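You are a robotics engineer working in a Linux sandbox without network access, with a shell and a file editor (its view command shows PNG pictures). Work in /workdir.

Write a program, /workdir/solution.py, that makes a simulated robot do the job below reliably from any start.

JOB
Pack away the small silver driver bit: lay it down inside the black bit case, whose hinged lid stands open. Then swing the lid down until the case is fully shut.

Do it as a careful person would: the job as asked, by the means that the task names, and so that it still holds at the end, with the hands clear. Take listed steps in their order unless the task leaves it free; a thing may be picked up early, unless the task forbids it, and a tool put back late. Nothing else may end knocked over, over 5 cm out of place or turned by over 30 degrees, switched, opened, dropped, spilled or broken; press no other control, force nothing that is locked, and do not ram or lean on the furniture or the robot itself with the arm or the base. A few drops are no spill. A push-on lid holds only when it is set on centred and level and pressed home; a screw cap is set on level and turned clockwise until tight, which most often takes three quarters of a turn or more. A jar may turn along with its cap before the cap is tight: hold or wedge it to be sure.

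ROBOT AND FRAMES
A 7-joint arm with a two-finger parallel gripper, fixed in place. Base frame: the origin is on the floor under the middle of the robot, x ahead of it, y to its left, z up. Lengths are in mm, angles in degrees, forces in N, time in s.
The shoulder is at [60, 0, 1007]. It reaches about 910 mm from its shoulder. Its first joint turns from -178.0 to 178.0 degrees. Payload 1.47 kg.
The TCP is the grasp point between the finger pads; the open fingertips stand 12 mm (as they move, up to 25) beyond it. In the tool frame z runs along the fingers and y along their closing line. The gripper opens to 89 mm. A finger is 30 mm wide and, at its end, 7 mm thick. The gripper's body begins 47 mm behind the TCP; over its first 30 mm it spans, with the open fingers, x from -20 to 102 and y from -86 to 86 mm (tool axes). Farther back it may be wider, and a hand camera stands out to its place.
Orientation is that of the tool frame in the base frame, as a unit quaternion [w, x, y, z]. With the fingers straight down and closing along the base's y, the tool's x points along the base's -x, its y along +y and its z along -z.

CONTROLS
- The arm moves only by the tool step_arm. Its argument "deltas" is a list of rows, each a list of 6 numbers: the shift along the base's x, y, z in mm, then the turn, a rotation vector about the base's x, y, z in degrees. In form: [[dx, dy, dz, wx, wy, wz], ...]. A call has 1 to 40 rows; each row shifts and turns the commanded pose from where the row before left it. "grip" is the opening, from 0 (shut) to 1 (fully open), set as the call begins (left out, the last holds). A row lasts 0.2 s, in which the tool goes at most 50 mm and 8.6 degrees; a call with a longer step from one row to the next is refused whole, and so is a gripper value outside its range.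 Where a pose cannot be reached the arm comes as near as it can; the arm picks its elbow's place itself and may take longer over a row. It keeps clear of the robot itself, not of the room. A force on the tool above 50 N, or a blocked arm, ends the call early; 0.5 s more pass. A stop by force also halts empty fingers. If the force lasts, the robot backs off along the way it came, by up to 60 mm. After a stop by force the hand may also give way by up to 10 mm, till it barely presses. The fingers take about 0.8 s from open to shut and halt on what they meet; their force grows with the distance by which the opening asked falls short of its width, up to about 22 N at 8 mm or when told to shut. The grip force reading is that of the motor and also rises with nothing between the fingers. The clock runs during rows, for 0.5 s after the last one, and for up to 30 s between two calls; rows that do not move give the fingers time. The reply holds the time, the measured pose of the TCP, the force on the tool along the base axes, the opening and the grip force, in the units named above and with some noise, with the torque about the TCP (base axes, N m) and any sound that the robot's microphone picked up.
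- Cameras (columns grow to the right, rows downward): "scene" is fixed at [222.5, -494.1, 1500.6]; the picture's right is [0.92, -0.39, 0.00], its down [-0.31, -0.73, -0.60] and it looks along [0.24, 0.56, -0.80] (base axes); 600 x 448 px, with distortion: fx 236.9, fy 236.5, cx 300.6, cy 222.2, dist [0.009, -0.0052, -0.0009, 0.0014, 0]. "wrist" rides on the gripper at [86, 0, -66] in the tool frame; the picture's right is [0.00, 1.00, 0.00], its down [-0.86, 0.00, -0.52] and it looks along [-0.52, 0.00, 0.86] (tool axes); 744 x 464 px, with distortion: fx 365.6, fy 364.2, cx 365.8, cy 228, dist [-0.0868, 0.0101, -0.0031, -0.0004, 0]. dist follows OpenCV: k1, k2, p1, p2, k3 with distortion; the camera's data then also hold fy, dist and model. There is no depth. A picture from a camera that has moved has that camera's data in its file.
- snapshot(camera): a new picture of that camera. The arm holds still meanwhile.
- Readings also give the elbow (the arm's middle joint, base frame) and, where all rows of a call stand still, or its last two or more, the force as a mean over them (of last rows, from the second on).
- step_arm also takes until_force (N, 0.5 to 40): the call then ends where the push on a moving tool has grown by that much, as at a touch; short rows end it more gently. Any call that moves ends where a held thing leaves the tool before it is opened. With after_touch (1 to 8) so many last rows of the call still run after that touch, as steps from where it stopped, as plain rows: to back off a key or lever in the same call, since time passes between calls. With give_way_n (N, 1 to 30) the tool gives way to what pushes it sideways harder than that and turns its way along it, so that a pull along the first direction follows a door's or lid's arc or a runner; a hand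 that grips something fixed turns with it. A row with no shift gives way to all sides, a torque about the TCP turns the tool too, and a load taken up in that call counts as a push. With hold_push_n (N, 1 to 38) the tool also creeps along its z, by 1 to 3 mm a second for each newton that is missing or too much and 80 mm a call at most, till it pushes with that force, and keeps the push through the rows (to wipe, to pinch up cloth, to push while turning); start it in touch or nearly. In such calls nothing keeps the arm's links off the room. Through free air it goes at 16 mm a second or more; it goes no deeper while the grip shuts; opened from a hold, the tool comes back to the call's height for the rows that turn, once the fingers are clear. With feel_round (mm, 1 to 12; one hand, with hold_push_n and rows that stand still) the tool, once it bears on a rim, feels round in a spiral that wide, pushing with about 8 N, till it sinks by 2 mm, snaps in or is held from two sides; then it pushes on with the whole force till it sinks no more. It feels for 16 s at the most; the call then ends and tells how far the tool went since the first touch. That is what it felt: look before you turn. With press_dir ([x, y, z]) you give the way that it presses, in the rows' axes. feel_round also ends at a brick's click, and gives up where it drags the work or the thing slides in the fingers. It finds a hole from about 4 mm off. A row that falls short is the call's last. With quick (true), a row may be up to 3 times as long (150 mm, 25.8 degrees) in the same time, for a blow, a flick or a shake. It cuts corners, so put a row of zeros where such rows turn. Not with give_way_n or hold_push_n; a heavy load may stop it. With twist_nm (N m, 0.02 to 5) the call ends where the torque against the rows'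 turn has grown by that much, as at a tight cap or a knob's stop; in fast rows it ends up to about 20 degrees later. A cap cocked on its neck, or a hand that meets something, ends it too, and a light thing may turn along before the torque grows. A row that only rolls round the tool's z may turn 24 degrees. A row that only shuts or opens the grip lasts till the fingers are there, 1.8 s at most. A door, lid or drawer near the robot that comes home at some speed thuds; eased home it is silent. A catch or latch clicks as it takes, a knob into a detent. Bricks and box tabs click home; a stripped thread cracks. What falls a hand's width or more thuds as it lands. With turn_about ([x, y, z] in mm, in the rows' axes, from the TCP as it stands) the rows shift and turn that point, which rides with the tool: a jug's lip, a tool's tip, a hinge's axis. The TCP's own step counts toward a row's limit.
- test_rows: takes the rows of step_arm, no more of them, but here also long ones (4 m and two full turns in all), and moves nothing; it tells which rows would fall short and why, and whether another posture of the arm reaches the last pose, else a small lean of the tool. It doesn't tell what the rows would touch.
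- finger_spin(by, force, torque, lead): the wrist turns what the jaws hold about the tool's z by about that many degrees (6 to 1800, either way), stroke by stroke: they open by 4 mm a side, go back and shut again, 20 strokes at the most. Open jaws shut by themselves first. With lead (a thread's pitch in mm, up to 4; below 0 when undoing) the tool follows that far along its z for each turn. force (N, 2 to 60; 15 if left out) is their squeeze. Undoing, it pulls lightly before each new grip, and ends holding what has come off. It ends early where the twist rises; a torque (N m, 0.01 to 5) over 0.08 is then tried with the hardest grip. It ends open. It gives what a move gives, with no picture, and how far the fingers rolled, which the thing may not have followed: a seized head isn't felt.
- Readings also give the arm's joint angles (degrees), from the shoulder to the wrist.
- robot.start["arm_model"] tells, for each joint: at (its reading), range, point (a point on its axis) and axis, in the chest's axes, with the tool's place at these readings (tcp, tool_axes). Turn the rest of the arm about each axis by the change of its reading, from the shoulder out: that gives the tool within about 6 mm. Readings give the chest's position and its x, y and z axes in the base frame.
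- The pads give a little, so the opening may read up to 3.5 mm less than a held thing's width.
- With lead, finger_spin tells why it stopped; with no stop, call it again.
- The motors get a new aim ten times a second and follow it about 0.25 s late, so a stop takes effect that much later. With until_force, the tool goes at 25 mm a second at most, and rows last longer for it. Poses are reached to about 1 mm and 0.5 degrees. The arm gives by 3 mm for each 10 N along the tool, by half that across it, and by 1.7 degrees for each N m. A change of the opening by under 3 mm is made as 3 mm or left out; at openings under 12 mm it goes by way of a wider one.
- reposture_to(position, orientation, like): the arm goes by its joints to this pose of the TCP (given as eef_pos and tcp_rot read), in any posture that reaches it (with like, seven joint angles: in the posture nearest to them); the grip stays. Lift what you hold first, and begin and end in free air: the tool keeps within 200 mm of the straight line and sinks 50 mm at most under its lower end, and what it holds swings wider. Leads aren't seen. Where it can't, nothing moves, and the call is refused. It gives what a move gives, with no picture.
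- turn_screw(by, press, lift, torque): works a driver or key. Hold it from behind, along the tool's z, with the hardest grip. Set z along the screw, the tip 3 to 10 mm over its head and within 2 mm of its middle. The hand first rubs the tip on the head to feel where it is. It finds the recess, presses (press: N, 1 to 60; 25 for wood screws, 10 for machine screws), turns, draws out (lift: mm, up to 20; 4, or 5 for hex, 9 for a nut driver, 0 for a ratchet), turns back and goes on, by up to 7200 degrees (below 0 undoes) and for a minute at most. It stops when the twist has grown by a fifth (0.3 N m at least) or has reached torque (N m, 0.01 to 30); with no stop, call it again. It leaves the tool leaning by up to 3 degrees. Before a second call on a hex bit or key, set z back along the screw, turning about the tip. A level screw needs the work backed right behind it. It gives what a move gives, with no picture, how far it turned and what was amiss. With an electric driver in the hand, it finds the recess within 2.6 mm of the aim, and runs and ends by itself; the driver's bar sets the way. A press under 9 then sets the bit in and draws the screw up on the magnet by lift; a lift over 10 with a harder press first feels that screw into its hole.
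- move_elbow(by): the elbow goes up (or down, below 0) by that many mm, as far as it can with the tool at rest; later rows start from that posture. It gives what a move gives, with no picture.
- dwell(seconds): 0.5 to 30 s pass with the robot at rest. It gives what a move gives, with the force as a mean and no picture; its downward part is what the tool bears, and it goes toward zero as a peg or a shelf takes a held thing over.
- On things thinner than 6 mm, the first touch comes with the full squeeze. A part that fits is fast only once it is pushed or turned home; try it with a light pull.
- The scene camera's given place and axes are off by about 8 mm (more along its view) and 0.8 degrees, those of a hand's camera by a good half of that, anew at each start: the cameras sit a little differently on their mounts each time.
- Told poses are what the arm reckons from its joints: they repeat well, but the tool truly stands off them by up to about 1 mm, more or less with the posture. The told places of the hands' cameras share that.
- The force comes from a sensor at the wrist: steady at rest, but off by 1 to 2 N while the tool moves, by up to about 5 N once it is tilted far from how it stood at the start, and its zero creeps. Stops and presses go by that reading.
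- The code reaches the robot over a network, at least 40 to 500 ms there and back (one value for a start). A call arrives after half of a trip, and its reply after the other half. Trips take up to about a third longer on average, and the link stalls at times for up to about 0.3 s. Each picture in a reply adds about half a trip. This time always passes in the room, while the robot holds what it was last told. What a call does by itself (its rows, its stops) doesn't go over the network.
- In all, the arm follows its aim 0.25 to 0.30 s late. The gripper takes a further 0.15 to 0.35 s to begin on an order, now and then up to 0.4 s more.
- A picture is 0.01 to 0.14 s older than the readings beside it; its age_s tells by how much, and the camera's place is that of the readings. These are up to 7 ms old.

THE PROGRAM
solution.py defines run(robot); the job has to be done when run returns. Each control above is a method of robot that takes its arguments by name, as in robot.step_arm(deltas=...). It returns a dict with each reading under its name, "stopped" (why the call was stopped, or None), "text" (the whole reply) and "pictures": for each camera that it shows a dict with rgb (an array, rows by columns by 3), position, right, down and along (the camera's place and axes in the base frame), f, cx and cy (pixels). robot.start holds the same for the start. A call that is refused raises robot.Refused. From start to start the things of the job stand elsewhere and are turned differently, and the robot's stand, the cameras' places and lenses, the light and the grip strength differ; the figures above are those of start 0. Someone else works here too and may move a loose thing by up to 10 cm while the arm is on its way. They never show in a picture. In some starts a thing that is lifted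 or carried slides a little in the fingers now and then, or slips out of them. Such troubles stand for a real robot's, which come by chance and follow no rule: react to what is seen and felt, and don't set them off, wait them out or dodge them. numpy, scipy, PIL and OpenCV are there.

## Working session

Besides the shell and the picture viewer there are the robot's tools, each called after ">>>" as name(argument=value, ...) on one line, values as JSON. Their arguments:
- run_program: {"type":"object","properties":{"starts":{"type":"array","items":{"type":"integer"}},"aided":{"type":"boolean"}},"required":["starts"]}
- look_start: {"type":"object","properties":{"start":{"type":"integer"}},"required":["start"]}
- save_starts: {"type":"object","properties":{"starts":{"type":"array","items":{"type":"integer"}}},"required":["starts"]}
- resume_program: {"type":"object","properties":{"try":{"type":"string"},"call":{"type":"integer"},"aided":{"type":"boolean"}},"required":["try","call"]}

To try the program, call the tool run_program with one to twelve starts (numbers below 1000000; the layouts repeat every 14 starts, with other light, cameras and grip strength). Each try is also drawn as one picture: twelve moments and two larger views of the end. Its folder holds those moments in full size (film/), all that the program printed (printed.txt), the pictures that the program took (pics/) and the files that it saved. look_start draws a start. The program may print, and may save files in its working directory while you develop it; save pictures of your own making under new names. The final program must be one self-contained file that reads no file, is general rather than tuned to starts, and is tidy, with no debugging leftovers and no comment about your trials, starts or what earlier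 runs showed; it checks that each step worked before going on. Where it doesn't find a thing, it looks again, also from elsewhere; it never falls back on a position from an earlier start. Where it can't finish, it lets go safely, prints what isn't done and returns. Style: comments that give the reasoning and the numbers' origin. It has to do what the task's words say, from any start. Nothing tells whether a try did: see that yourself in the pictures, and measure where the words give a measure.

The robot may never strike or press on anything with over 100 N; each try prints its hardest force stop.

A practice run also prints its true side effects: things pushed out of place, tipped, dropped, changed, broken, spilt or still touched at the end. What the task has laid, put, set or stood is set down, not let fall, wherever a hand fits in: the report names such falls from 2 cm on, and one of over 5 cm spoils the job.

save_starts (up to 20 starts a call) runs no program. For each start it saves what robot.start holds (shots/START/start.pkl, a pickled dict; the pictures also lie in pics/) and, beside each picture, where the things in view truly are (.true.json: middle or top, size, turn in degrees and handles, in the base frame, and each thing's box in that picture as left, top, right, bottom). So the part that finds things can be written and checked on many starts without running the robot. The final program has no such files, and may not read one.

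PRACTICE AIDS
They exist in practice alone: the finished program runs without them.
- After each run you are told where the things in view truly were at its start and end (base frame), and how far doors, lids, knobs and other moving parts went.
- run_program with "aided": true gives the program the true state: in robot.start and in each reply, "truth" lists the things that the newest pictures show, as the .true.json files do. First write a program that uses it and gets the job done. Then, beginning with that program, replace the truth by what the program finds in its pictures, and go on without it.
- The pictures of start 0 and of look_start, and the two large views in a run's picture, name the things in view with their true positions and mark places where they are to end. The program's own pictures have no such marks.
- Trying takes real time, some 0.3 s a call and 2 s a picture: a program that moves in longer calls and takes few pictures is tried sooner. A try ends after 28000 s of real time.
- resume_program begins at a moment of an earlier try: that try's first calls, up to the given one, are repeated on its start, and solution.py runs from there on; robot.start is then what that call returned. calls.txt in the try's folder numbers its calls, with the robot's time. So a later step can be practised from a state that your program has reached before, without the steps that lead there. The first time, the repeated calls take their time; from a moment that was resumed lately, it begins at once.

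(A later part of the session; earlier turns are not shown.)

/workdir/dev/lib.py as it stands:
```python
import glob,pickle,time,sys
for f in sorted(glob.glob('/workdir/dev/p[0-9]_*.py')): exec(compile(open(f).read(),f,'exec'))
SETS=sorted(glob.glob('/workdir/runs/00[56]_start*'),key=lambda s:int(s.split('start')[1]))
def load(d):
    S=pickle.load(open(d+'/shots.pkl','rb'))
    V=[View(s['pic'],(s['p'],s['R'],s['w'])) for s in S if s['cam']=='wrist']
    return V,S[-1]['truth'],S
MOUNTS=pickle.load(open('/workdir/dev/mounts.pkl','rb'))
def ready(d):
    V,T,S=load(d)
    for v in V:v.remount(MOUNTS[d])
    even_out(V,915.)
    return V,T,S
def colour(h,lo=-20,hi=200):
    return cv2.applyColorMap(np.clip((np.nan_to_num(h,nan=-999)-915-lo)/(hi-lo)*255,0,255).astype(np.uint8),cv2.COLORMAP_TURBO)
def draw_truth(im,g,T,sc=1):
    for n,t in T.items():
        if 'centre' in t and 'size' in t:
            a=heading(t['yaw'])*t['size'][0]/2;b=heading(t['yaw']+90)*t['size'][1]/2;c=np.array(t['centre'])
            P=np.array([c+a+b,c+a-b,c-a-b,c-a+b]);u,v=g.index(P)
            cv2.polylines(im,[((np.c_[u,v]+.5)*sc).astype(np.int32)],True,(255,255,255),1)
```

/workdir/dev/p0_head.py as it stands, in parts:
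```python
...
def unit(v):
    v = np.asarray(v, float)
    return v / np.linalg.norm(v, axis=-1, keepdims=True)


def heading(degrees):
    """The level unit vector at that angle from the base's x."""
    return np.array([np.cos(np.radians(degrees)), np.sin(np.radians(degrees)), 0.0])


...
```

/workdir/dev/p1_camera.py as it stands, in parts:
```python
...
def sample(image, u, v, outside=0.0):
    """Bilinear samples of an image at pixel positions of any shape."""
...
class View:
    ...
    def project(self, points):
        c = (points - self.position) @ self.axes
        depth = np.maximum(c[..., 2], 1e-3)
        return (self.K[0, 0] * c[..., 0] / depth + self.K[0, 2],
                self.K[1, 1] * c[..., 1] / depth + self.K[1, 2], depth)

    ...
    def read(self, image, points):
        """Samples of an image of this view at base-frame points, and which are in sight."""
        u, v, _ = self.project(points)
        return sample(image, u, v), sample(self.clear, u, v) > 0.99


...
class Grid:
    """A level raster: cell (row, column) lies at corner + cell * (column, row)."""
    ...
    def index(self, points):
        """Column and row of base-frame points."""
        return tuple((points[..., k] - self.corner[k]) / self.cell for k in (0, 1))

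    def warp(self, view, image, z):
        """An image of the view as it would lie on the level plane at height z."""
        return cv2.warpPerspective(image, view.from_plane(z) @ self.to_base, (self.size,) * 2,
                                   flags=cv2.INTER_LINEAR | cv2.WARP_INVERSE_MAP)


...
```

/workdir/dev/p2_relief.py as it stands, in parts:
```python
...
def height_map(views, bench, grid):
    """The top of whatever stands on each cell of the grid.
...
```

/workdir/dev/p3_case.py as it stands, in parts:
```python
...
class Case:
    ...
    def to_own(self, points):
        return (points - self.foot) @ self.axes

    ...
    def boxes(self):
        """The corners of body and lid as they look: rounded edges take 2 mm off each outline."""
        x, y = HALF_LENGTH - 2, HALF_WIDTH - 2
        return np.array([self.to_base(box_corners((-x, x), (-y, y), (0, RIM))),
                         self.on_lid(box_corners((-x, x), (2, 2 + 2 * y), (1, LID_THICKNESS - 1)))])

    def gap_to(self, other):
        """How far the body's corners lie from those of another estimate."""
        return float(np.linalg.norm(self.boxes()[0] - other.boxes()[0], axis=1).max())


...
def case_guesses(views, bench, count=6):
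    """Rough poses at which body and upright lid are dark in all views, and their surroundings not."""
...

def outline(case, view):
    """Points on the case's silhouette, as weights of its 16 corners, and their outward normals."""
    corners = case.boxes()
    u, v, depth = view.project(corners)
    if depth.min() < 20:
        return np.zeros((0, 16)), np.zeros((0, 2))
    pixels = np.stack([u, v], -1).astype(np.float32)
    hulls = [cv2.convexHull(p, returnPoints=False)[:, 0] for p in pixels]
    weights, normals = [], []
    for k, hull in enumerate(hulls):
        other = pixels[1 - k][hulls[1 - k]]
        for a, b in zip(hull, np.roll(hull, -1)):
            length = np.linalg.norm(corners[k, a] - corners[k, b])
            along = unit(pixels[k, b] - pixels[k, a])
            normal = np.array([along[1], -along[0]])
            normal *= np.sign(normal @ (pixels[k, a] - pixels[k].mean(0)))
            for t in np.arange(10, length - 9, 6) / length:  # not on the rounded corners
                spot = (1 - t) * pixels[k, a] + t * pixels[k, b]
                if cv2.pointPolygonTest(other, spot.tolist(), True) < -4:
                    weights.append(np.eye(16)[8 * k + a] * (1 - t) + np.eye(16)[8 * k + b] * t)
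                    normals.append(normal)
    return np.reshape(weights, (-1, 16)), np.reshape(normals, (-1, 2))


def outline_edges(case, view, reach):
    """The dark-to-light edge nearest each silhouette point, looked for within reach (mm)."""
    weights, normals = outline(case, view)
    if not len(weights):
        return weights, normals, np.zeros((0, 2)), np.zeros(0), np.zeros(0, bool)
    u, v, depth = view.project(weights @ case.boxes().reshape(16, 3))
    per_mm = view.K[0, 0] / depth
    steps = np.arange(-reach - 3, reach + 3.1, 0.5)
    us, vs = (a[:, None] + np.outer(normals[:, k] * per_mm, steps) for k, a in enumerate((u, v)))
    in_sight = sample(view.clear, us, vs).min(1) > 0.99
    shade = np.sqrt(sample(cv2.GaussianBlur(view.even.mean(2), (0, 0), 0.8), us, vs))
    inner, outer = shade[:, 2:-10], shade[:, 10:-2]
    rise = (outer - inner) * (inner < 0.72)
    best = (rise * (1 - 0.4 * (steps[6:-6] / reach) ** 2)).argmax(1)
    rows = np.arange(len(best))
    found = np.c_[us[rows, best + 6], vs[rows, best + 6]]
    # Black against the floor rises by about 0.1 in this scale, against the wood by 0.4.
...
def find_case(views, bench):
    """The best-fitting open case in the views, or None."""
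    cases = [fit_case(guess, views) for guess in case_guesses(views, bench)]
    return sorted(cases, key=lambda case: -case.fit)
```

View /tmp/a.png

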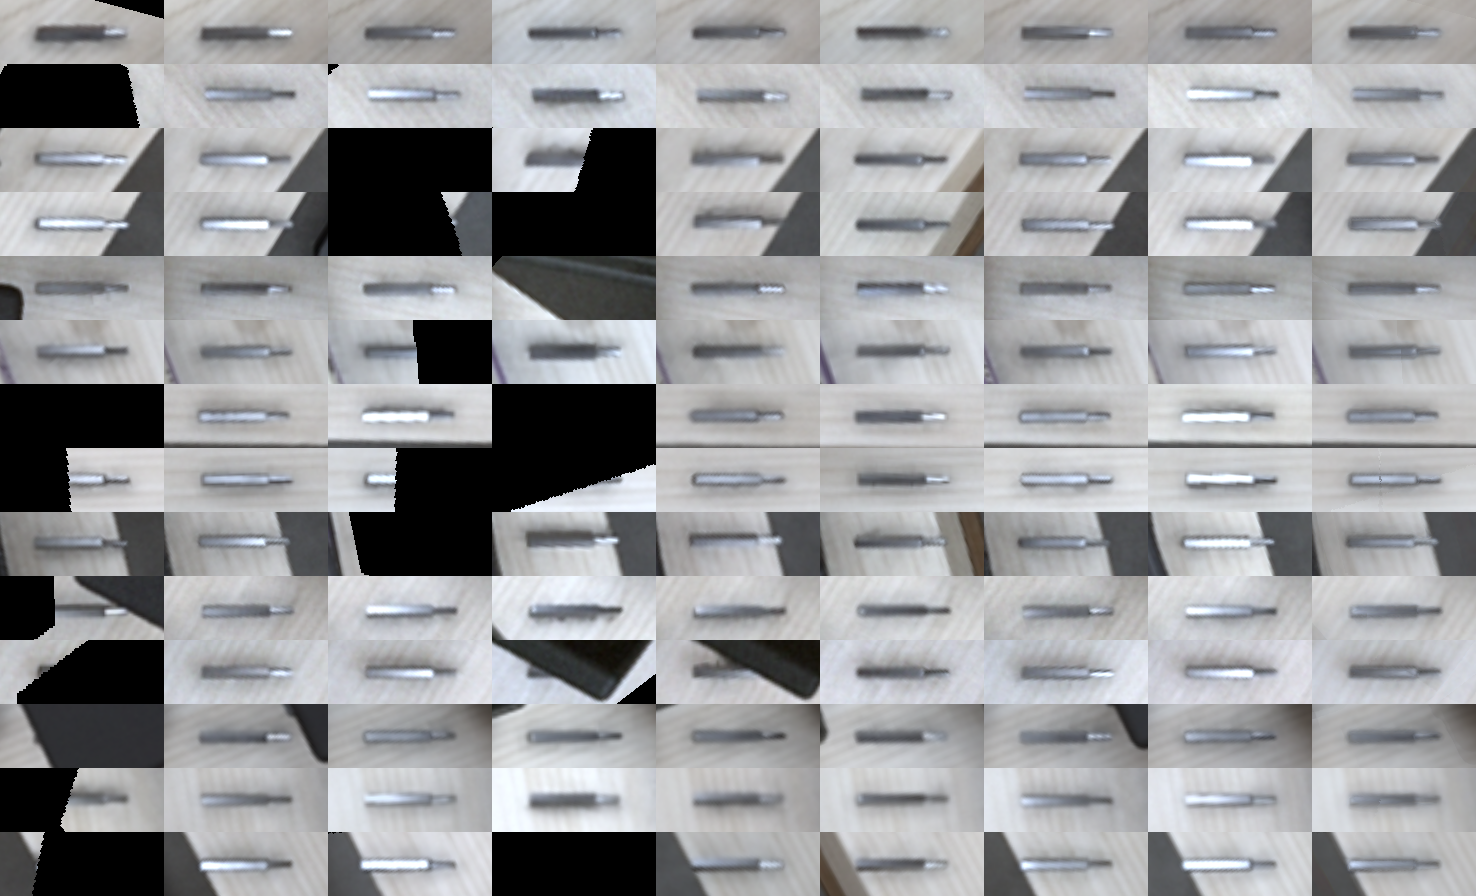

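```bash
cd /workdir; cat >> dev/lib.py <<'EOF'
def case_pic(v,c,size=(400,340),z=1.5):
    im=(np.clip(v.even[...,::-1]*0.8,0,1)**0.6*255).astype(np.uint8);im=cv2.resize(im,None,fx=z,fy=z)
    w,n,f,o,s=outline_edges(c,v,7);u,vv,_=v.project(w@c.boxes().reshape(16,3))
    for a,b,oo,ss in zip(u,vv,o,s):
        cv2.circle(im,(int(z*a+z/2),int(z*b+z/2)),1,(0,255,0) if ss and abs(oo)<=2.5 else (0,0,255),-1)
    u,vv,_=v.project(c.foot+[0,0,70]);return cv2.getRectSubPix(im,size,(z*float(u),z*float(vv)))
EOF
cat > /tmp/t.py <<'EOF'
exec(open('/workdir/dev/lib.py').read())
rows=[]
for k,j in ((8,0),(11,0),(2,1)):
  V,T,S=ready(SETS[k]);c=find_case(V,915.)[j];print(c)
  rows.append(np.hstack([case_pic(V[i],c) for i in (2,4,5,7)]))
cv2.imwrite('/tmp/a.png',np.vstack(rows))
EOF
python3 /tmp/t.py
```

```text
Case(foot=array([671.15822884,  41.61075664, 915.        ]), yaw=np.float64(91.5825426785719), lid=np.float64(84.02524110813629), fit=0.8072289156626506)
Case(foot=array([ 482.47293198, -371.708303  ,  915.        ]), yaw=np.float64(47.394696792727615), lid=np.float64(84.79338313478497), fit=0.8658008658008658)
Case(foot=array([ 530.12377278, -360.71727687,  915.        ]), yaw=np.float64(139.9834944437637), lid=np.float64(-7.417212163953215), fit=0.8666666666666667)
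```

View /tmp/a.png

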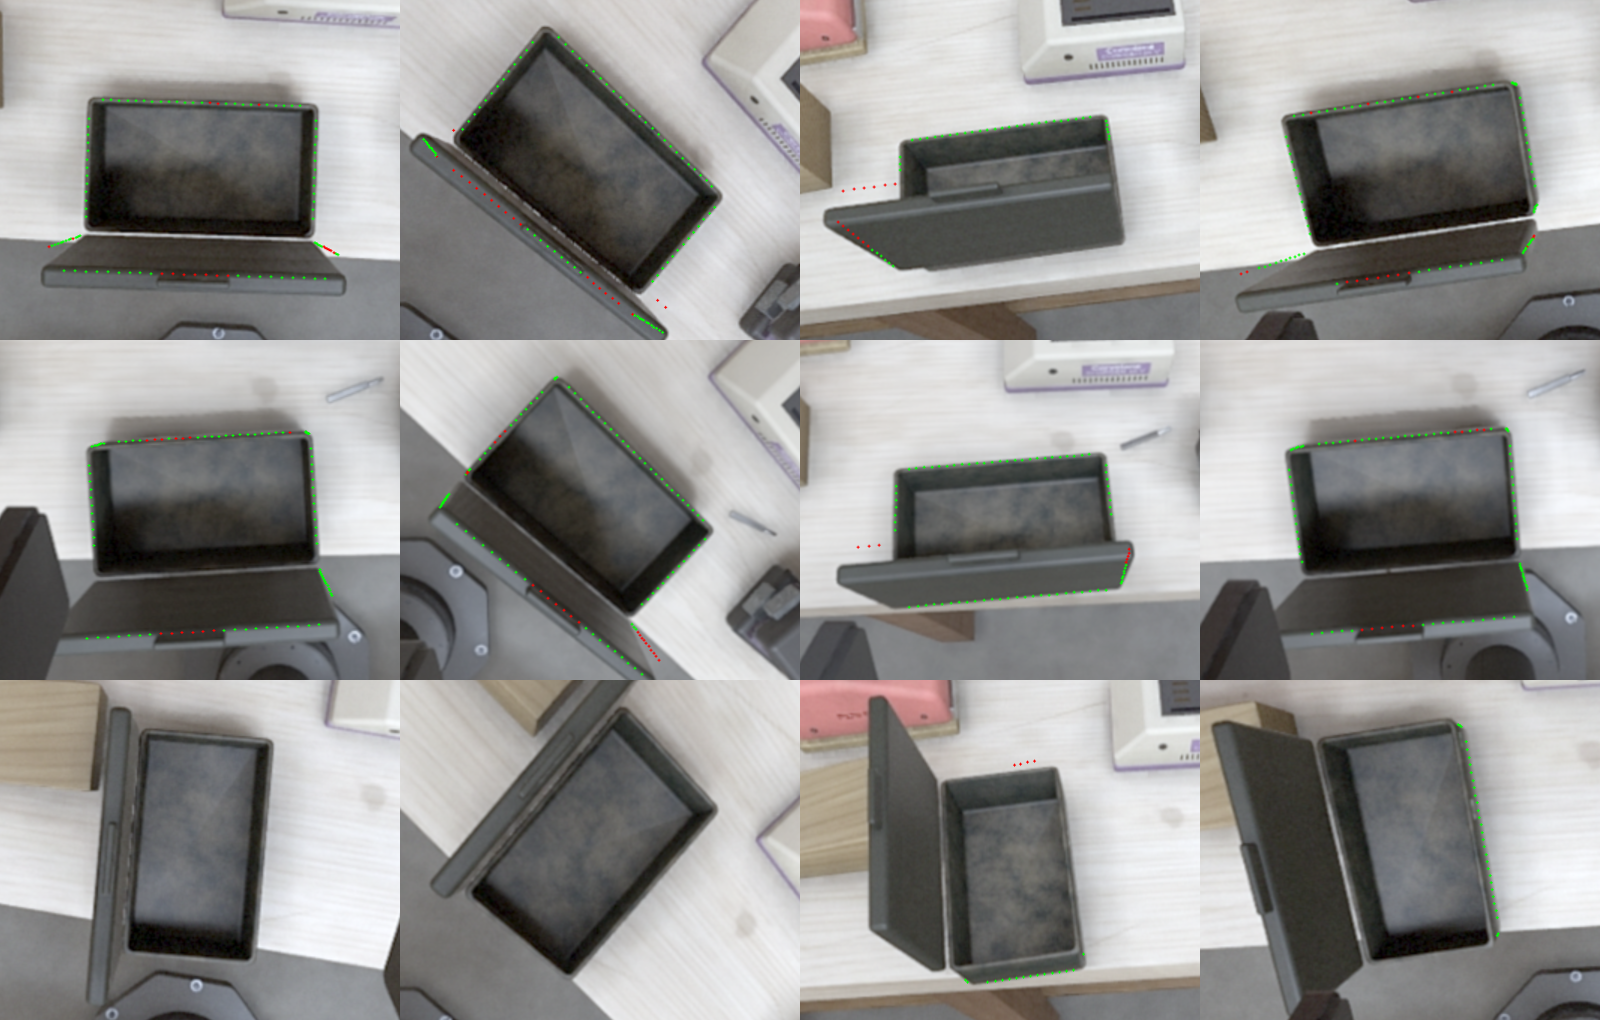

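```bash
cd /workdir; python3 - <<'EOF'
f='dev/p3_case.py';s=open(f).read()
a=s.index('def outline(case')
s=s[:a]+'''def outline(case, view):
    """Points on the case's silhouette, as weights of its 16 corners, and their outward normals."""
    corners = case.boxes()
    u, v, depth = view.project(corners)
    if depth.min() < 20:
        return np.zeros((0, 16)), np.zeros((0, 2))
    pixels, per_mm = np.stack([u, v], -1).astype(np.float32), view.K[0, 0] / depth.mean()
    hulls = [cv2.convexHull(p, returnPoints=False)[:, 0] for p in pixels]
    weights, normals = [], []
    for k, hull in enumerate(hulls):
        other = pixels[1 - k][hulls[1 - k]]
        for a, b in zip(hull, np.roll(hull, -1)):
            side = pixels[k, b] - pixels[k, a]
            length = np.linalg.norm(side) / per_mm
            normal = unit([side[1], -side[0]])
            normal *= np.sign(normal @ (pixels[k, a] - pixels[k].mean(0)))
            for t in np.arange(8, length - 7, 6) / length:  # not on the rounded corners
                spot = pixels[k, a] + t * side
                if all(cv2.pointPolygonTest(other, (spot + normal * per_mm * out).tolist(), False) < 0
                       for out in (1, 7)):
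                    weights.append(np.eye(16)[8 * k + a] * (1 - t) + np.eye(16)[8 * k + b] * t)
                    normals.append(normal)
    return np.reshape(weights, (-1, 16)), np.reshape(normals, (-1, 2))


def outline_edges(case, view, reach):
    """The dark-to-light edge within reach (mm) of each silhouette point that is in sight.

    Gives the points' weights and normals, and each edge's pixel, offset and
    strength: 1 against wood, little against the dark floor.
    """
    weights, normals = outline(case, view)
    if not len(weights):
        return weights, normals, np.zeros((0, 2)), np.zeros(0), np.zeros(0)
    u, v, depth = view.project(weights @ case.boxes().reshape(16, 3))
    steps = np.arange(-reach - 2, reach + 2.1, 0.5)
    us, vs = (a[:, None] + np.outer(normals[:, k] * view.K[0, 0] / depth, steps)
              for k, a in enumerate((u, v)))
    in_sight = sample(view.clear, us, vs).min(1) > 0.99
    shade = sample(cv2.GaussianBlur(view.even.mean(2), (0, 0), 0.8), us, vs)
    inner, outer = shade[:, :-8], shade[:, 8:]
    rise = (outer - inner) * (inner < 0.6)
    best = (rise * (1 - 0.4 * (steps[4:-4] / reach) ** 2)).argmax(1)
    rows = np.arange(len(best))
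    found = np.c_[us[rows, best + 4], vs[rows, best + 4]]
    strength = np.clip((rise[rows, best] - 0.03) / 0.3, 0, 1) ** 2
    return tuple(a[in_sight] for a in (weights, normals, found, steps[best + 4], strength))


def outline_fit(case, views):
    """The share of the silhouette that lies on an edge in the pictures.

    Stretches with no clear edge anywhere near, as against the floor, count for half.
    """
    edges = [outline_edges(case, view, 7) for view in views]
    offset, strength = (np.concatenate([e[k] for e in edges]) for k in (3, 4))
    clear = strength > 0.15
    return float((clear & (np.abs(offset) <= 2.5)).sum() / max(clear.sum() + 0.5 * (~clear).sum(), 30))


def fit_case(case, views, reaches=(14, 8, 5, 4)):
    """Shift and turn the case and swing its lid until its silhouette lies on the pictures' edges."""
    def moved(start, x):
        return Case(start.foot + [x[0], x[1], 0], start.yaw + x[2], start.lid + x[3])

    def misses(x, start, edges):
        corners = moved(start, x).boxes().reshape(16, 3)
        out = [x / [10, 10, 7, 2]]  # a light pull to the guess, for what no edge pins down
        for view, (weights, normals, found, _, strength) in zip(views, edges):
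            u, v, depth = view.project(weights @ corners)
            miss = ((np.c_[u, v] - found) * normals).sum(1) * depth / view.K[0, 0]
            out.append(np.sqrt(strength * np.log1p((miss / 2) ** 2)) * np.sign(miss))
        return np.concatenate(out)

    for reach in reaches:
        edges = [outline_edges(case, view, reach) for view in views]
        bounds = np.array([30, 30, 20, 6])
        case = moved(case, least_squares(misses, np.zeros(4), bounds=(-bounds, bounds),
                                         args=(case, edges)).x)
    case.fit = outline_fit(case, views)
    return case


def find_case(views, bench):
    """The best-fitting open case in the views, or None."""
    cases = [fit_case(guess, views) for guess in case_guesses(views, bench)]
    return sorted(cases, key=lambda case: -case.fit)
'''
open(f,'w').write(s)
EOF
cat > dev/p4_bit.py <<'EOF'


# ------------------------------------------------------------------- the bit

BIT_LENGTH, BIT_SHANK, BIT_THICKNESS = 50.0, 37.0, 6.35  # a quarter-inch hexagon with a slim tip


@dataclass
class Bit:
    centre: np.ndarray  # the middle of its shank
    yaw: float          # from the shank to the tip
    score: float = 0.0


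def bar_score(colours, clear, cell, yaw):
    """How much a shank at this yaw, centred on each cell, stands out from its surroundings.

    Steel mirrors the room, so it may be lighter or darker than the ground:
    what counts is that three stretches of it all differ from the ground on both
    sides and behind the blunt end, while the two sides look alike.
    """
    size = colours.shape[0]
    middle = (size - 1) / 2
    upright = cv2.getRotationMatrix2D((middle, middle), yaw, 1)
    image = cv2.warpAffine(np.dstack([colours, clear]), upright, (size, size))
    raise NotImplementedError


def bit_likeness(views, centres, yaws):
    """For each view, how much each candidate looks like the bit; NaN where it is out of sight.

    Steel mirrors the room, so it may be lighter or darker than the ground.  What
    counts is that each stretch of the shank differs from the ground to either
    side, and that there is plain ground again behind the blunt end.
    """
    along = np.arange(-28.5, 29, 3.0)
    across = np.array([-9.5, -7.5, -2.4, -1.2, 0, 1.2, 2.4, 7.5, 9.5])
    ahead = np.stack([np.cos(np.radians(yaws)), np.sin(np.radians(yaws)), 0 * yaws], -1)
    points = (centres[:, None, None] + ahead[:, None, None] * along[:, None, None]
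              + np.cross(UP, ahead)[:, None, None] * across[:, None])
    out = []
    for view in views:
        colour, in_sight = view.read(steel_colours(view), points)
        left, right = colour[:, :, :2].mean(2), colour[:, :, -2:].mean(2)
        gaps = [np.linalg.norm(colour[:, :, 2:-2] - side[:, :, None], axis=-1).mean(2) for side in (left, right)]
        stands_out = np.minimum(*gaps) - 0.25 * np.linalg.norm(left - right, axis=-1)
        shank = np.percentile(stands_out[:, 4:-4], 25, axis=1)
        behind = np.maximum(stands_out[:, :3].mean(1), 0)
        tip = np.clip(stands_out[:, -3:].mean(1), 0, np.maximum(shank, 0))
        score = 0.5 * (shank + stands_out[:, 4:-4].mean(1)) - behind + 0.2 * tip
        out.append(np.where(in_sight[:, 2:-3].all((1, 2)), score, np.nan))
    return np.array(out)


def steel_colours(view):
    """Log brightness and hue; the steel is bluer than wood even where it is as bright."""
    if not hasattr(view, "steel"):
        log = np.log(np.maximum(view.even, 0) + 0.15)
        hue = cv2.GaussianBlur(log[..., 2] - log[..., 0], (0, 0), 0.8)
        view.steel = np.dstack([log.mean(2), 2 * hue])
    return view.steel


def bit_guesses(views, z, grid, allowed, count=25):
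    """Places and yaws of thin bars at height z, within the grid's allowed cells."""
    width = int(22 / grid.cell) | 1
    odd, seen = [], []
    for view in views:
        laid = grid.warp(view, steel_colours(view), z)
        coarse = np.clip(laid * 60 + 140, 0, 255).astype(np.uint8)
        ground = np.dstack([cv2.medianBlur(np.ascontiguousarray(coarse[..., k]), width) for k in (0, 1)])
        clear = cv2.erode(grid.warp(view, view.clear, z), np.ones((5, 5)))
        odd.append(np.minimum(np.linalg.norm(laid - (ground - 139.5) / 60, axis=2), 0.4) * clear)
        seen.append(clear)
    odd = (sum(odd) / np.maximum(sum(seen), min(2, len(views)))).astype(np.float32)
    stencil = Grid((0, 0), 20 * grid.cell, grid.cell).points(0.0)
    best, best_yaw = np.zeros_like(odd), np.zeros_like(odd)
    for yaw in np.arange(0, 180, 7.5):
        x, y = np.abs(stencil @ heading(yaw)), np.abs(stencil @ heading(yaw + 90))
        inside = (x < BIT_SHANK / 2) * np.clip((3.5 - y) / grid.cell, 0, 1)
        around = (x < BIT_SHANK / 2) * (y > 6) * (y < 11)
        score = cv2.filter2D(odd, -1, (inside / inside.sum() - around / around.sum()).astype(np.float32))
        best_yaw[score > best] = yaw
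        best = np.maximum(best, score)
    best *= allowed
    peaks = np.argwhere((best == ndimage.maximum_filter(best, int(20 / grid.cell))) & (best > 0.04))
    peaks = sorted(peaks, key=lambda p: -best[tuple(p)])[:count]
    places = grid.points(z)
    return [Bit(places[tuple(p)], float(best_yaw[tuple(p)])) for p in peaks]


def fit_bit(bit, views):
    """Move a guess to where it looks most like the bit; the score is the better half of the views'."""
    for slides, shifts, turns in ((np.arange(-12, 13, 3), (-1.5, 0, 1.5), (-5, 0, 5, 175, 180, 185)),
                                  ((-1.5, 0, 1.5), (-0.7, 0, 0.7), (-3, -1.5, 0, 1.5, 3))):
        tries = np.array(list(itertools.product(slides, shifts, turns)), float)
        centres = bit.centre + tries[:, :1] * heading(bit.yaw) + tries[:, 1:2] * heading(bit.yaw + 90)
        each = bit_likeness(views, centres, bit.yaw + tries[:, 2])
        counted = max(min(2, len(views)), int(np.ceil(0.6 * np.isfinite(each).sum(0).max())))
        scores = np.sort(np.nan_to_num(each), axis=0)[-counted:].mean(0)
        k = scores.argmax()
        bit = Bit(centres[k], float(bit.yaw + tries[k, 2]), float(scores[k]))
    return bit


def find_bits(views, ground, grid, allowed=1):
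    """What may be the bit lying at the ground's height, likeliest first."""
    guesses = bit_guesses(views, ground + BIT_THICKNESS / 2, grid, allowed)
    return sorted((fit_bit(guess, views) for guess in guesses), key=lambda bit: -bit.score)
EOF
python3 - <<'EOF'
f='/workdir/dev/p4_bit.py';s=open(f).read()
a=s.index('def bar_score');b=s.index('def bit_likeness');open(f,'w').write(s[:a]+s[b:])
EOF
cat > /tmp/t.py <<'EOF'
exec(open('/workdir/dev/lib.py').read())
rows=[]
for d in SETS:
  V,T,S=ready(d);tr=Case(np.array(T['bit case_in']['top'])-[0,0,4],T['bit case_in']['yaw'])
  o=[]
  for W in (V,V[1:3]):
    cs=find_case(W,915.);c=cs[0]
    o+=[tr.to_own(c.foot)[:2].round(1),round((c.yaw-tr.yaw+180)%360-180,1),round(c.lid,1),[(round(k.fit,2),int(k.gap_to(tr))) for k in cs[:2]]]
  print(d[-2:],*o)
  b=T['driver bit'];bc=np.array(b['centre'])-6.5*heading(b['yaw']);t=time.time()
  B=find_bits(V,915.,Grid(tr.foot,450,1.5));k=B[0]
  print('     bit',np.round([(k.centre-bc)@heading(b['yaw']),(k.centre-bc)@heading(b['yaw']+90),(k.yaw-b['yaw']+180)%360-180],1),[(round(k.score,2),int(np.linalg.norm(k.centre-bc))) for k in B[:4]],round(time.time()-t,1))
  ims=[]
  for k in B[:6]:
    P=Grid((0,0),50,0.55).points(0.)[55:-55];P=P@np.c_[heading(k.yaw),heading(k.yaw+90),UP].T+k.centre
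    im=[v.read(v.even,P) for v in V];ims.append(sum(i*m[...,None] for i,m in im)/np.maximum(1,sum(m[...,None] for i,m in im)))
  rows.append((np.clip(np.hstack(ims)[...,::-1]*0.75,0,1)*255).astype(np.uint8))
cv2.imwrite('/tmp/a.png',np.vstack(rows))
EOF
python3 /tmp/t.py
```

```text
28 [-0.2 -0.3] -0.4 90.3 [(0.77, 0), (0.64, 192)] [-0.2 -1.6] 0.5 90.0 [(0.69, 2), (0.67, 269)]
     bit [177.4  88.6 136. ] [(0.7, 198), (0.6, 193), (0.57, 539), (0.49, 0)] 1.3
29 [ 2.6 -0.6] 0.1 90.4 [(0.92, 2), (0.67, 194)] [ 3.1 -1. ] 0.2 90.8 [(0.86, 3), (0.57, 214)]
     bit [ 315.1 -239.6   -6.5] [(0.48, 395), (0.4, 3), (0.36, 563), (0.34, 413)] 1.3
30 [ 1.  -0.2] 0.0 90.4 [(0.93, 1), (0.6, 192)] [ 1.6 -0.4] -0.1 90.7 [(0.84, 1), (0.52, 442)]
     bit [ 143.4 -576.2  -54. ] [(0.48, 593), (0.38, 2), (0.33, 281), (0.31, 204)] 1.4
31 [ 0.4 -0.5] 0.1 90.3 [(0.92, 0), (0.47, 268)] [ 1.5 -0.1] -0.1 89.9 [(0.88, 1), (0.49, 371)]
     bit [  63.2 -548.1  -60.5] [(0.49, 551), (0.41, 375), (0.4, 283), (0.35, 345)] 1.3
32 [0.2 0.8] -0.3 89.3 [(0.95, 1), (0.47, 207)] [-0.3  1.2] -0.3 89.1 [(0.96, 1), (0.55, 206)]
     bit [ 571.8    3.8 -176.5] [(0.35, 571), (0.34, 1), (0.33, 257), (0.32, 169)] 1.3
33 [ 0.6 -1.2] 0.4 90.2 [(0.9, 2), (0.44, 167)] [ 1.6 -1.3] 0.4 90.4 [(0.77, 2), (0.51, 464)]
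     bit [-0.9 -0.6  0. ] [(0.44, 1), (0.38, 524), (0.33, 246), (0.32, 85)] 1.3
34 [ 1.8 -1.5] -0.2 90.3 [(0.95, 2), (0.42, 204)] [ 2.2 -1. ] -0.4 90.1 [(0.94, 2), (0.38, 201)]
     bit [ 549.5 -238.8   -3.5] [(0.42, 599), (0.39, 388), (0.36, 378), (0.36, 1)] 1.3
35 [ 0.3 -0.4] 0.4 90.3 [(0.94, 1), (0.57, 192)] [ 0.5 -0.8] 0.3 90.4 [(0.95, 1), (0.52, 228)]
     bit [ 232.5  425.6 -132. ] [(0.55, 484), (0.38, 247), (0.37, 514), (0.36, 1)] 1.3
36 [ 1.5 -0.8] 0.6 90.2 [(0.85, 2), (0.66, 193)] [ 1.6 -1.2] 0.5 90.6 [(0.79, 2), (0.7, 193)]
     bit [-332.9 -297.1  168.5] [(0.38, 446), (0.36, 560), (0.36, 7), (0.35, 262)] 1.3
37 [-0.   0.4] -0.0 90.3 [(0.97, 0), (0.42, 210)] [-0.   0.3] -0.0 90.3 [(0.97, 0), (0.57, 200)]
     bit [  11.9    2.7 -179.5] [(0.44, 12), (0.38, 570), (0.3, 237), (0.3, 418)] 1.3
38 [ 0.1 -0.8] -0.4 90.3 [(0.95, 1), (0.55, 192)] [ 0.2 -0.7] -0.6 90.4 [(0.94, 1), (0.55, 192)]
     bit [-415.5  -73.8  165. ] [(0.33, 421), (0.32, 1), (0.29, 510), (0.28, 297)] 1.4
39 [ 0.4 -0.7] -0.5 85.2 [(0.78, 1), (0.61, 192)] [ 0.6 -9. ] -0.3 90.2 [(0.74, 9), (0.44, 215)]
     bit [ 0.2  0.3 -2. ] [(0.39, 0), (0.39, 430), (0.37, 185), (0.33, 309)] 1.3
40 [ 0.5 -0.8] 0.3 90.4 [(0.91, 1), (0.58, 192)] [ 0.4 -0.9] 0.2 90.3 [(0.88, 1), (0.6, 305)]
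     bit [-0.4  0.5 -1. ] [(0.41, 0), (0.41, 551), (0.37, 358), (0.3, 205)] 1.2
41 [ 0.2 -1.2] -0.1 90.3 [(0.95, 1), (0.49, 207)] [ 0.4 -1. ] -0.2 90.2 [(0.91, 1), (0.59, 216)]
     bit [ 0.5  0.8 -1.5] [(0.38, 0), (0.36, 375), (0.31, 596), (0.27, 432)] 1.3
```

View /tmp/a.png

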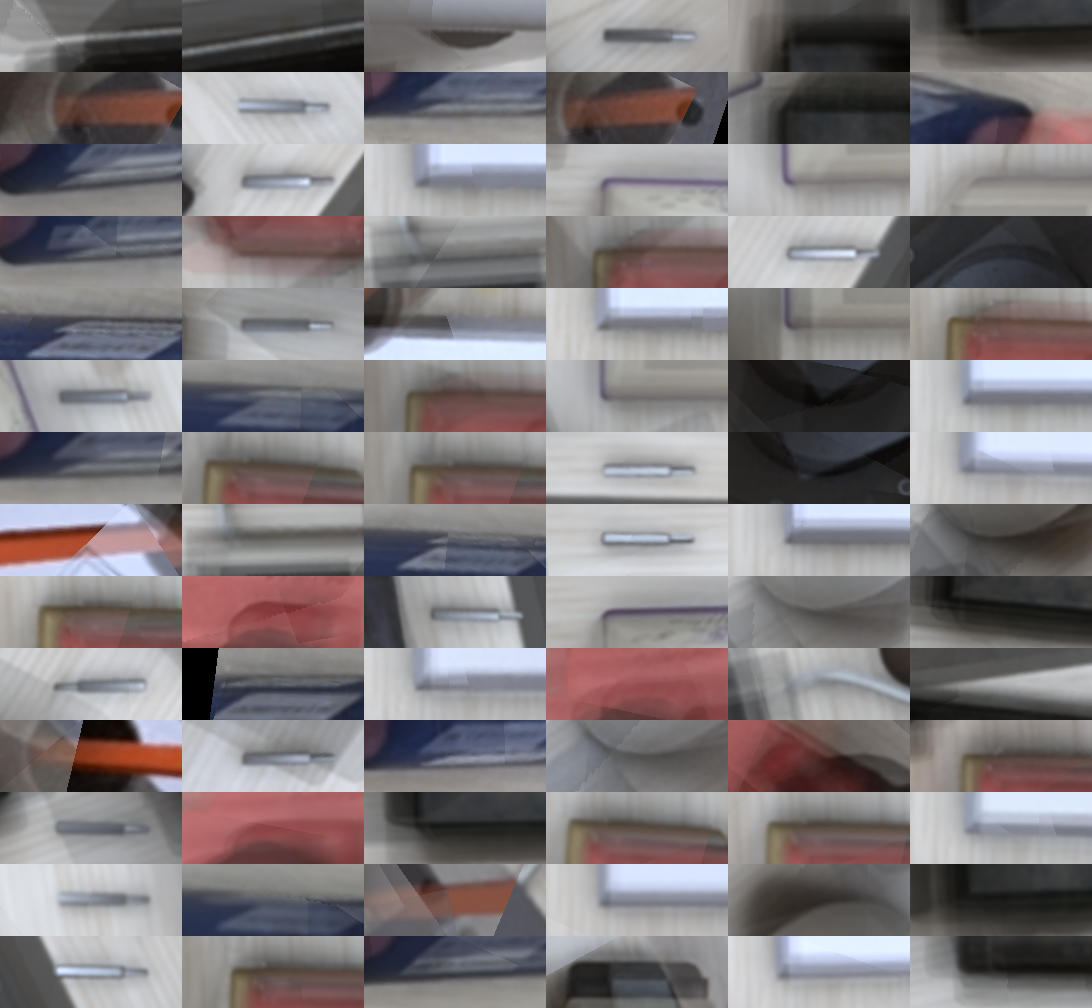

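```bash
cd /workdir; python3 - <<'EOF'
f='dev/p3_case.py';s=open(f).read()
s=s.replace('''    strength = np.clip((rise[rows, best] - 0.03) / 0.3, 0, 1) ** 2
''','''    strength = (np.clip((rise[rows, best] - 0.03) / 0.3, 0, 1)
                * np.clip((outer[rows, best] - 0.45) / 0.2, 0.03, 1))
''')
open(f,'w').write(s)
f='dev/p4_bit.py';s=open(f).read()
a=s.index('def bit_likeness');b=s.index('def bit_guesses')
s=s[:a]+'''def steel_colours(view):
    """Log brightness, blueness and greenness, all 0 for wood; steel is a little bluer."""
    if not hasattr(view, "steel"):
        log = np.log(np.maximum(view.even, 0) + 0.15) - np.log(1.15)
        red, green, blue = cv2.split(cv2.GaussianBlur(log, (0, 0), 0.8))
        view.steel = np.dstack([log.mean(2), 2 * (blue - red), 2 * green - blue - red])
    return view.steel


def bit_likeness(views, centres, yaws):
    """For each view, how much each candidate looks like the bit (up to 1; NaN if out of sight).

    Steel mirrors the room, so it may be lighter or darker than the ground.  What
    counts is that the whole shank differs from the ground to either side, that
    it is grey, that both sides look alike and that it ends where the bit would.
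    """
    along = np.arange(-28.5, 41, 3.0)
    behind, shank, tip, beyond = along < -21, abs(along) < 18, abs(along - 25) < 5, along > 34
    across = np.array([-9.5, -7.5, -2.4, -1.2, 0, 1.2, 2.4, 7.5, 9.5])
    ahead = np.stack([np.cos(np.radians(yaws)), np.sin(np.radians(yaws)), 0 * yaws], -1)
    points = (centres[:, None, None] + ahead[:, None, None] * along[:, None, None]
              + np.cross(UP, ahead)[:, None, None] * across[:, None])
    out = []
    for view in views:
        colour, in_sight = view.read(steel_colours(view), points)
        bar, left, right = colour[:, :, 2:-2], colour[:, :, :2].mean(2), colour[:, :, -2:].mean(2)
        contrast = np.minimum(*(np.linalg.norm(bar - side[:, :, None], axis=-1).mean(2)
                                for side in (left, right)))
        strong = np.maximum(contrast[:, shank].mean(1), 0.02)
        share = np.minimum(contrast / strong[:, None], 1)
        shape = (share[:, shank].mean(1) - 0.7 * share[:, behind].mean(1) - 0.3 * share[:, beyond].mean(1)
                 + 0.25 * np.minimum(share[:, tip].mean(1), 0.7))
        unlike = np.linalg.norm(left - right, axis=-1)[:, shank].mean(1)
        blueness, greenness = bar[:, shank].mean((1, 2))[:, 1:].T
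        tinted = np.maximum(np.abs(blueness - 0.2) - 0.25, 0) + np.maximum(np.abs(greenness) - 0.06, 0)
        score = (np.maximum(shape, 0) * strong / (strong + 0.06 + 0.5 * unlike)
                 / (1 + (tinted / 0.1) ** 2))
        out.append(np.where(in_sight[:, shank].all((1, 2)), score, np.nan))
    return np.array(out)


'''+s[b:]
s=s.replace("laid = grid.warp(view, steel_colours(view), z)","laid = grid.warp(view, steel_colours(view), z)[..., :2]")
open(f,'w').write(s)
EOF
sed -i 's/B=find_bits(V,915.,Grid(tr.foot,450,1.5));k=B\[0\]/B=find_bits(V,915.,Grid(tr.foot,450,1.5));k=B[0];B1=find_bits(V[7:],915.,Grid(tr.foot,450,1.5))/; s/,round(time.time()-t,1))/,[(round(k.score,2),int(np.linalg.norm(k.centre-bc))) for k in B1[:2]])/' /tmp/t.py; python3 /tmp/t.py
```

```text
28 [-0.3 -0.4] -0.5 90.5 [(0.74, 1), (0.55, 192)] [-0.3 -0.6] -0.4 90.4 [(0.69, 1), (0.65, 269)]
     bit [ 0.   1.6 -4. ] [(0.87, 1), (0.58, 197), (0.53, 85), (0.52, 193)] [(0.85, 198), (0.83, 0)]
29 [ 2.3 -0.6] 0.1 90.4 [(0.77, 2), (0.4, 194)] [ 2.6 -1.2] 0.2 90.8 [(0.74, 3), (0.44, 213)]
     bit [ 3.   0.3 -0.5] [(0.83, 3), (0.5, 251), (0.46, 157), (0.43, 334)] [(0.83, 3), (0.7, 136)]
30 [ 0.7 -0.3] -0.0 90.5 [(0.79, 0), (0.42, 167)] [ 1.6 -0.5] 0.0 90.7 [(0.75, 1), (0.51, 442)]
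     bit [-2.3 -1.9 -2.5] [(0.78, 2), (0.51, 205), (0.5, 279), (0.43, 289)] [(0.82, 296), (0.77, 1)]
31 [ 0.1 -0.6] 0.1 90.4 [(0.84, 0), (0.43, 166)] [ 1.2 -0.3] -0.1 90.0 [(0.75, 1), (0.5, 371)]
     bit [-1.3 -1.4  3.5] [(0.85, 1), (0.49, 299), (0.48, 182), (0.44, 284)] [(0.87, 1), (0.73, 96)]
32 [ 0.3 -0.9] -0.3 90.4 [(0.76, 1), (0.43, 207)] [-0.2  0.3] -0.3 89.6 [(0.7, 0), (0.49, 466)]
     bit [-1.4 -0.8 -0.5] [(0.75, 1), (0.55, 169), (0.46, 111), (0.42, 182)] [(0.69, 223), (0.66, 180)]
33 [ 0.2 -1.3] 0.4 90.3 [(0.75, 1), (0.39, 167)] [ 1.5 -1.4] 0.5 90.5 [(0.65, 2), (0.51, 402)]
     bit [-0.9 -0.6 -0.5] [(0.84, 1), (0.52, 206), (0.49, 197), (0.46, 84)] [(0.82, 1), (0.65, 217)]
34 [ 1.8 -1.6] -0.1 90.4 [(0.93, 2), (0.35, 207)] [ 2.2 -1.4] -0.2 90.3 [(0.89, 2), (0.36, 458)]
     bit [-0.9 -1.3 -0.5] [(0.85, 1), (0.54, 211), (0.5, 294), (0.45, 243)] [(0.87, 10), (0.79, 178)]
35 [ 0.4 -0.4] 0.3 90.3 [(0.84, 1), (0.44, 192)] [ 0.6 -0.7] 0.3 90.4 [(0.84, 1), (0.52, 228)]
     bit [ 13.2   0.9 179.5] [(0.85, 13), (0.59, 342), (0.54, 442), (0.54, 287)] [(0.88, 2), (0.6, 113)]
36 [ 1.5 -0.8] 0.6 90.2 [(0.81, 2), (0.61, 193)] [ 1.7 -1.2] 0.5 90.6 [(0.75, 2), (0.68, 193)]
     bit [-2.2 -2.5 -1.5] [(0.83, 3), (0.57, 368), (0.48, 395), (0.45, 265)] [(0.8, 1), (0.72, 171)]
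37 [-0.   0.2] 0.0 90.3 [(0.91, 0), (0.39, 209)] [ 0. -0.] 0.1 90.4 [(0.89, 0), (0.51, 197)]
     bit [ 13.4   3.4 179. ] [(0.87, 13), (0.52, 129), (0.5, 235), (0.42, 323)] [(0.81, 14), (0.76, 163)]
38 [ 0.2 -0.8] -0.4 90.3 [(0.88, 1), (0.5, 192)] [ 0.3 -0.9] -0.5 90.5 [(0.9, 1), (0.48, 192)]
     bit [  12.2   -1.2 -178.5] [(0.76, 12), (0.47, 262), (0.38, 278), (0.36, 320)] [(0.84, 12), (0.78, 149)]
39 [ 0.2 -0.8] -0.4 84.8 [(0.6, 1), (0.49, 195)] [ 0.6 -9.1] 0.2 89.4 [(0.67, 9), (0.39, 209)]
     bit [-1.3  0.4 -2. ] [(0.82, 1), (0.57, 188), (0.51, 116), (0.45, 173)] [(0.77, 2), (0.76, 212)]
40 [ 0.5 -0.8] 0.3 90.3 [(0.83, 1), (0.46, 165)] [ 0.4 -0.9] 0.2 90.3 [(0.82, 1), (0.59, 306)]
     bit [ 1.1  1.1 -1. ] [(0.86, 1), (0.57, 197), (0.51, 203), (0.49, 210)] [(0.81, 13), (0.76, 237)]
41 [ 0.3 -1.3] -0.1 90.5 [(0.91, 1), (0.46, 205)] [ 0.4 -1.2] -0.1 90.3 [(0.81, 1), (0.51, 216)]
     bit [  11.1   -0.3 -179.5] [(0.83, 11), (0.53, 209), (0.43, 293), (0.42, 202)] [(0.86, 11), (0.78, 172)]
```

```bash
cd /workdir; python3 - <<'EOF'
f='dev/p3_case.py';s=open(f).read()
s=s.replace('''    for reach in reaches:
        edges = [outline_edges(case, view, reach) for view in views]
        bounds = np.array([30, 30, 20, 6])
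''','''    for reach in reaches:
        edges = [outline_edges(case, view, reach) for view in views]
        # The lid is let go last, or it would swing to the first edge that it meets.
        bounds = np.array([30, 30, 20, 4 if reach < 6 else 0.01])
''').replace("reaches=(14, 8, 5, 4)","reaches=(16, 12, 8, 5, 4)")
open(f,'w').write(s)
f='dev/p4_bit.py';s=open(f).read()
a=s.index('def find_bits')
s=s[:a]+'''def refine_bit(bit, views):
    """Lay the bit's outline over what differs from the ground in the views that show it well."""
    each = np.nan_to_num(bit_likeness(views, bit.centre[None], np.array([bit.yaw]))[:, 0])
    patch = Grid((0, 0), 50, 0.5).points(0.0)[70:-70]
    points = patch @ np.array([heading(bit.yaw), heading(bit.yaw + 90), UP]) + bit.centre
    odd = 0
    for view in (view for view, score in zip(views, each) if score >= 0.6 * each.max()):
        colour, in_sight = view.read(steel_colours(view), points)
        sides = colour[8:16].mean(0), colour[-16:-8].mean(0)
        gap = np.minimum(*(np.linalg.norm(colour - side, axis=-1) for side in sides))
        odd = odd + np.minimum(gap, 0.35) * in_sight

    def overlap(x):
        along = (patch - [x[0], x[1], 0]) @ heading(x[2])
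        across = np.abs((patch - [x[0], x[1], 0]) @ heading(x[2] + 90))
        depth = np.minimum(np.where(along < BIT_SHANK / 2, 3.6, 2.2) - across,
                           BIT_LENGTH / 2 - np.abs(along - (BIT_LENGTH - BIT_SHANK) / 2))
        inside, around = np.clip(0.5 + depth, 0, 1), np.clip(4 + depth, 0, 1)
        return (odd * inside).sum() / inside.sum() - (odd * around).sum() / around.sum()

    best = np.array(max(itertools.product(range(-18, 19, 3), (-2, 0, 2), (-4, 0, 4, 176, 180, 184)),
                        key=overlap), float)
    for step in (1, 0.5):
        best = max((best + step * np.array(d) for d in itertools.product((-1.5, 0, 1.5), (-0.7, 0, 0.7),
                                                                        (-1.5, 0, 1.5))), key=overlap)
    return Bit(bit.centre + best[0] * heading(bit.yaw) + best[1] * heading(bit.yaw + 90),
               bit.yaw + best[2], bit.score)


'''+s[a:]
open(f,'w').write(s)
EOF
sed -i 's/k=B\[0\];B1/k=refine_bit(B[0],V);B1/' /tmp/t.py; python3 /tmp/t.py | cut -c1-150
```

```text
28 [-0.3 -0.3] -0.5 90.5 [(0.74, 1), (0.52, 192)] [-0.3 -0.5] -0.4 90.3 [(0.69, 1), (0.65, 269)]
     bit [-0.   0.7 -0.8] [(0.87, 1), (0.58, 197), (0.53, 85), (0.52, 193)] [(0.85, 198), (0.83, 0)]
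29 [ 2.3 -0.6] 0.1 90.3 [(0.77, 2), (0.4, 194)] [ 2.6 -1.1] 0.2 90.8 [(0.73, 3), (0.34, 172)]
     bit [ 2.3 -0.8 -0.5] [(0.83, 3), (0.5, 251), (0.46, 157), (0.43, 334)] [(0.83, 3), (0.7, 136)]
30 [ 0.8 -0.3] 0.0 90.5 [(0.79, 0), (0.42, 167)] [ 1.6 -0.5] 0.0 90.7 [(0.75, 1), (0.46, 219)]
     bit [-0.7 -0.7 -0.2] [(0.78, 2), (0.51, 205), (0.5, 279), (0.43, 289)] [(0.82, 296), (0.77, 1)]
31 [ 0.1 -0.6] 0.1 90.3 [(0.84, 0), (0.43, 166)] [ 1.2 -0.3] -0.1 90.1 [(0.75, 1), (0.49, 371)]
     bit [ 0.2 -0.6  1.2] [(0.85, 1), (0.49, 299), (0.48, 182), (0.44, 284)] [(0.87, 1), (0.73, 96)]
32 [ 0.2 -0.9] -0.3 90.4 [(0.76, 1), (0.43, 207)] [-0.2  0.3] -0.3 89.6 [(0.7, 0), (0.5, 209)]
     bit [-0.6  0.2 -1.2] [(0.75, 1), (0.55, 169), (0.46, 111), (0.42, 182)] [(0.69, 223), (0.66, 180)]
33 [ 0.2 -1.2] 0.4 90.3 [(0.75, 1), (0.39, 167)] [ 1.5 -1.4] 0.4 90.5 [(0.65, 2), (0.52, 402)]
     bit [-0.2 -0.2 -0.5] [(0.84, 1), (0.52, 206), (0.49, 197), (0.46, 84)] [(0.82, 1), (0.65, 217)]
34 [ 1.8 -1.6] -0.1 90.4 [(0.93, 2), (0.4, 209)] [ 2.2 -1.4] -0.2 90.3 [(0.89, 2), (0.34, 173)]
     bit [-0.9 -0.6 -0.5] [(0.85, 1), (0.54, 211), (0.5, 294), (0.45, 243)] [(0.87, 10), (0.79, 178)]
35 [ 0.4 -0.4] 0.3 90.3 [(0.84, 1), (0.43, 192)] [ 0.6 -0.6] 0.3 90.3 [(0.83, 1), (0.52, 228)]
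     bit [ 0.5 -0.   1. ] [(0.85, 13), (0.59, 342), (0.54, 442), (0.54, 287)] [(0.88, 2), (0.6, 113)]
36 [ 1.5 -0.8] 0.6 90.2 [(0.81, 2), (0.62, 193)] [ 1.7 -1.2] 0.5 90.6 [(0.75, 2), (0.55, 193)]
     bit [-1.4 -1.8  0.2] [(0.83, 3), (0.57, 368), (0.48, 395), (0.45, 265)] [(0.8, 1), (0.72, 171)]
37 [-0.   0.2] 0.0 90.3 [(0.91, 0), (0.39, 209)] [ 0. -0.] 0.1 90.4 [(0.88, 0), (0.53, 198)]
     bit [ 1.4  1.9 -1. ] [(0.87, 13), (0.52, 129), (0.5, 235), (0.42, 323)] [(0.81, 14), (0.76, 163)]
38 [ 0.2 -0.8] -0.4 90.3 [(0.88, 1), (0.5, 192)] [ 0.3 -0.9] -0.6 90.5 [(0.91, 1), (0.4, 195)]
     bit [ 0.2 -0.2 -0.2] [(0.76, 12), (0.47, 262), (0.38, 278), (0.36, 320)] [(0.84, 12), (0.78, 149)]
39 [ 0.3 -1. ] -0.6 90.9 [(0.61, 2), (0.51, 195)] [ 0.7 -9.3] -0.1 89.6 [(0.66, 9), (0.4, 209)]
     bit [-0.6  0.3 -0.5] [(0.82, 1), (0.57, 188), (0.51, 116), (0.45, 173)] [(0.77, 2), (0.76, 212)]
40 [ 0.5 -0.7] 0.3 90.3 [(0.83, 1), (0.5, 192)] [ 0.4 -0.9] 0.3 90.3 [(0.82, 1), (0.49, 308)]
     bit [ 0.4  0.1 -1. ] [(0.86, 1), (0.57, 197), (0.51, 203), (0.49, 210)] [(0.81, 13), (0.76, 237)]
41 [ 0.2 -1.3] -0.1 90.4 [(0.91, 1), (0.45, 206)] [ 0.4 -1.3] -0.1 90.4 [(0.81, 1), (0.51, 216)]
     bit [-0.2  0.5 -1.2] [(0.83, 11), (0.53, 209), (0.43, 293), (0.42, 202)] [(0.86, 11), (0.78, 172)]
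```

```bash
cd /workdir; cat > /tmp/t.py <<'EOF'
exec(open('/workdir/dev/lib.py').read())
out=[];H={}
for d in SETS:
    V,T,S=ready(d);g=Grid((np.array(T['driver bit']['centre'])+T['bit case_in']['top'])/2,450,3)
    top=height_map(V,915.,g);H[d]=(g.corner+450,top,[v.heights for v in V])
    im=colour(top,-20,300);draw_truth(im,g,T,1);out.append(im[::-1])
out.append(out[0]*0)
pickle.dump(H,open('dev/tops.pkl','wb'))
cv2.imwrite('/tmp/a.png',np.vstack([np.hstack(out[k:k+5]) for k in (0,5,10)]))
EOF
python3 /tmp/t.py
```

```text
(no output)
```

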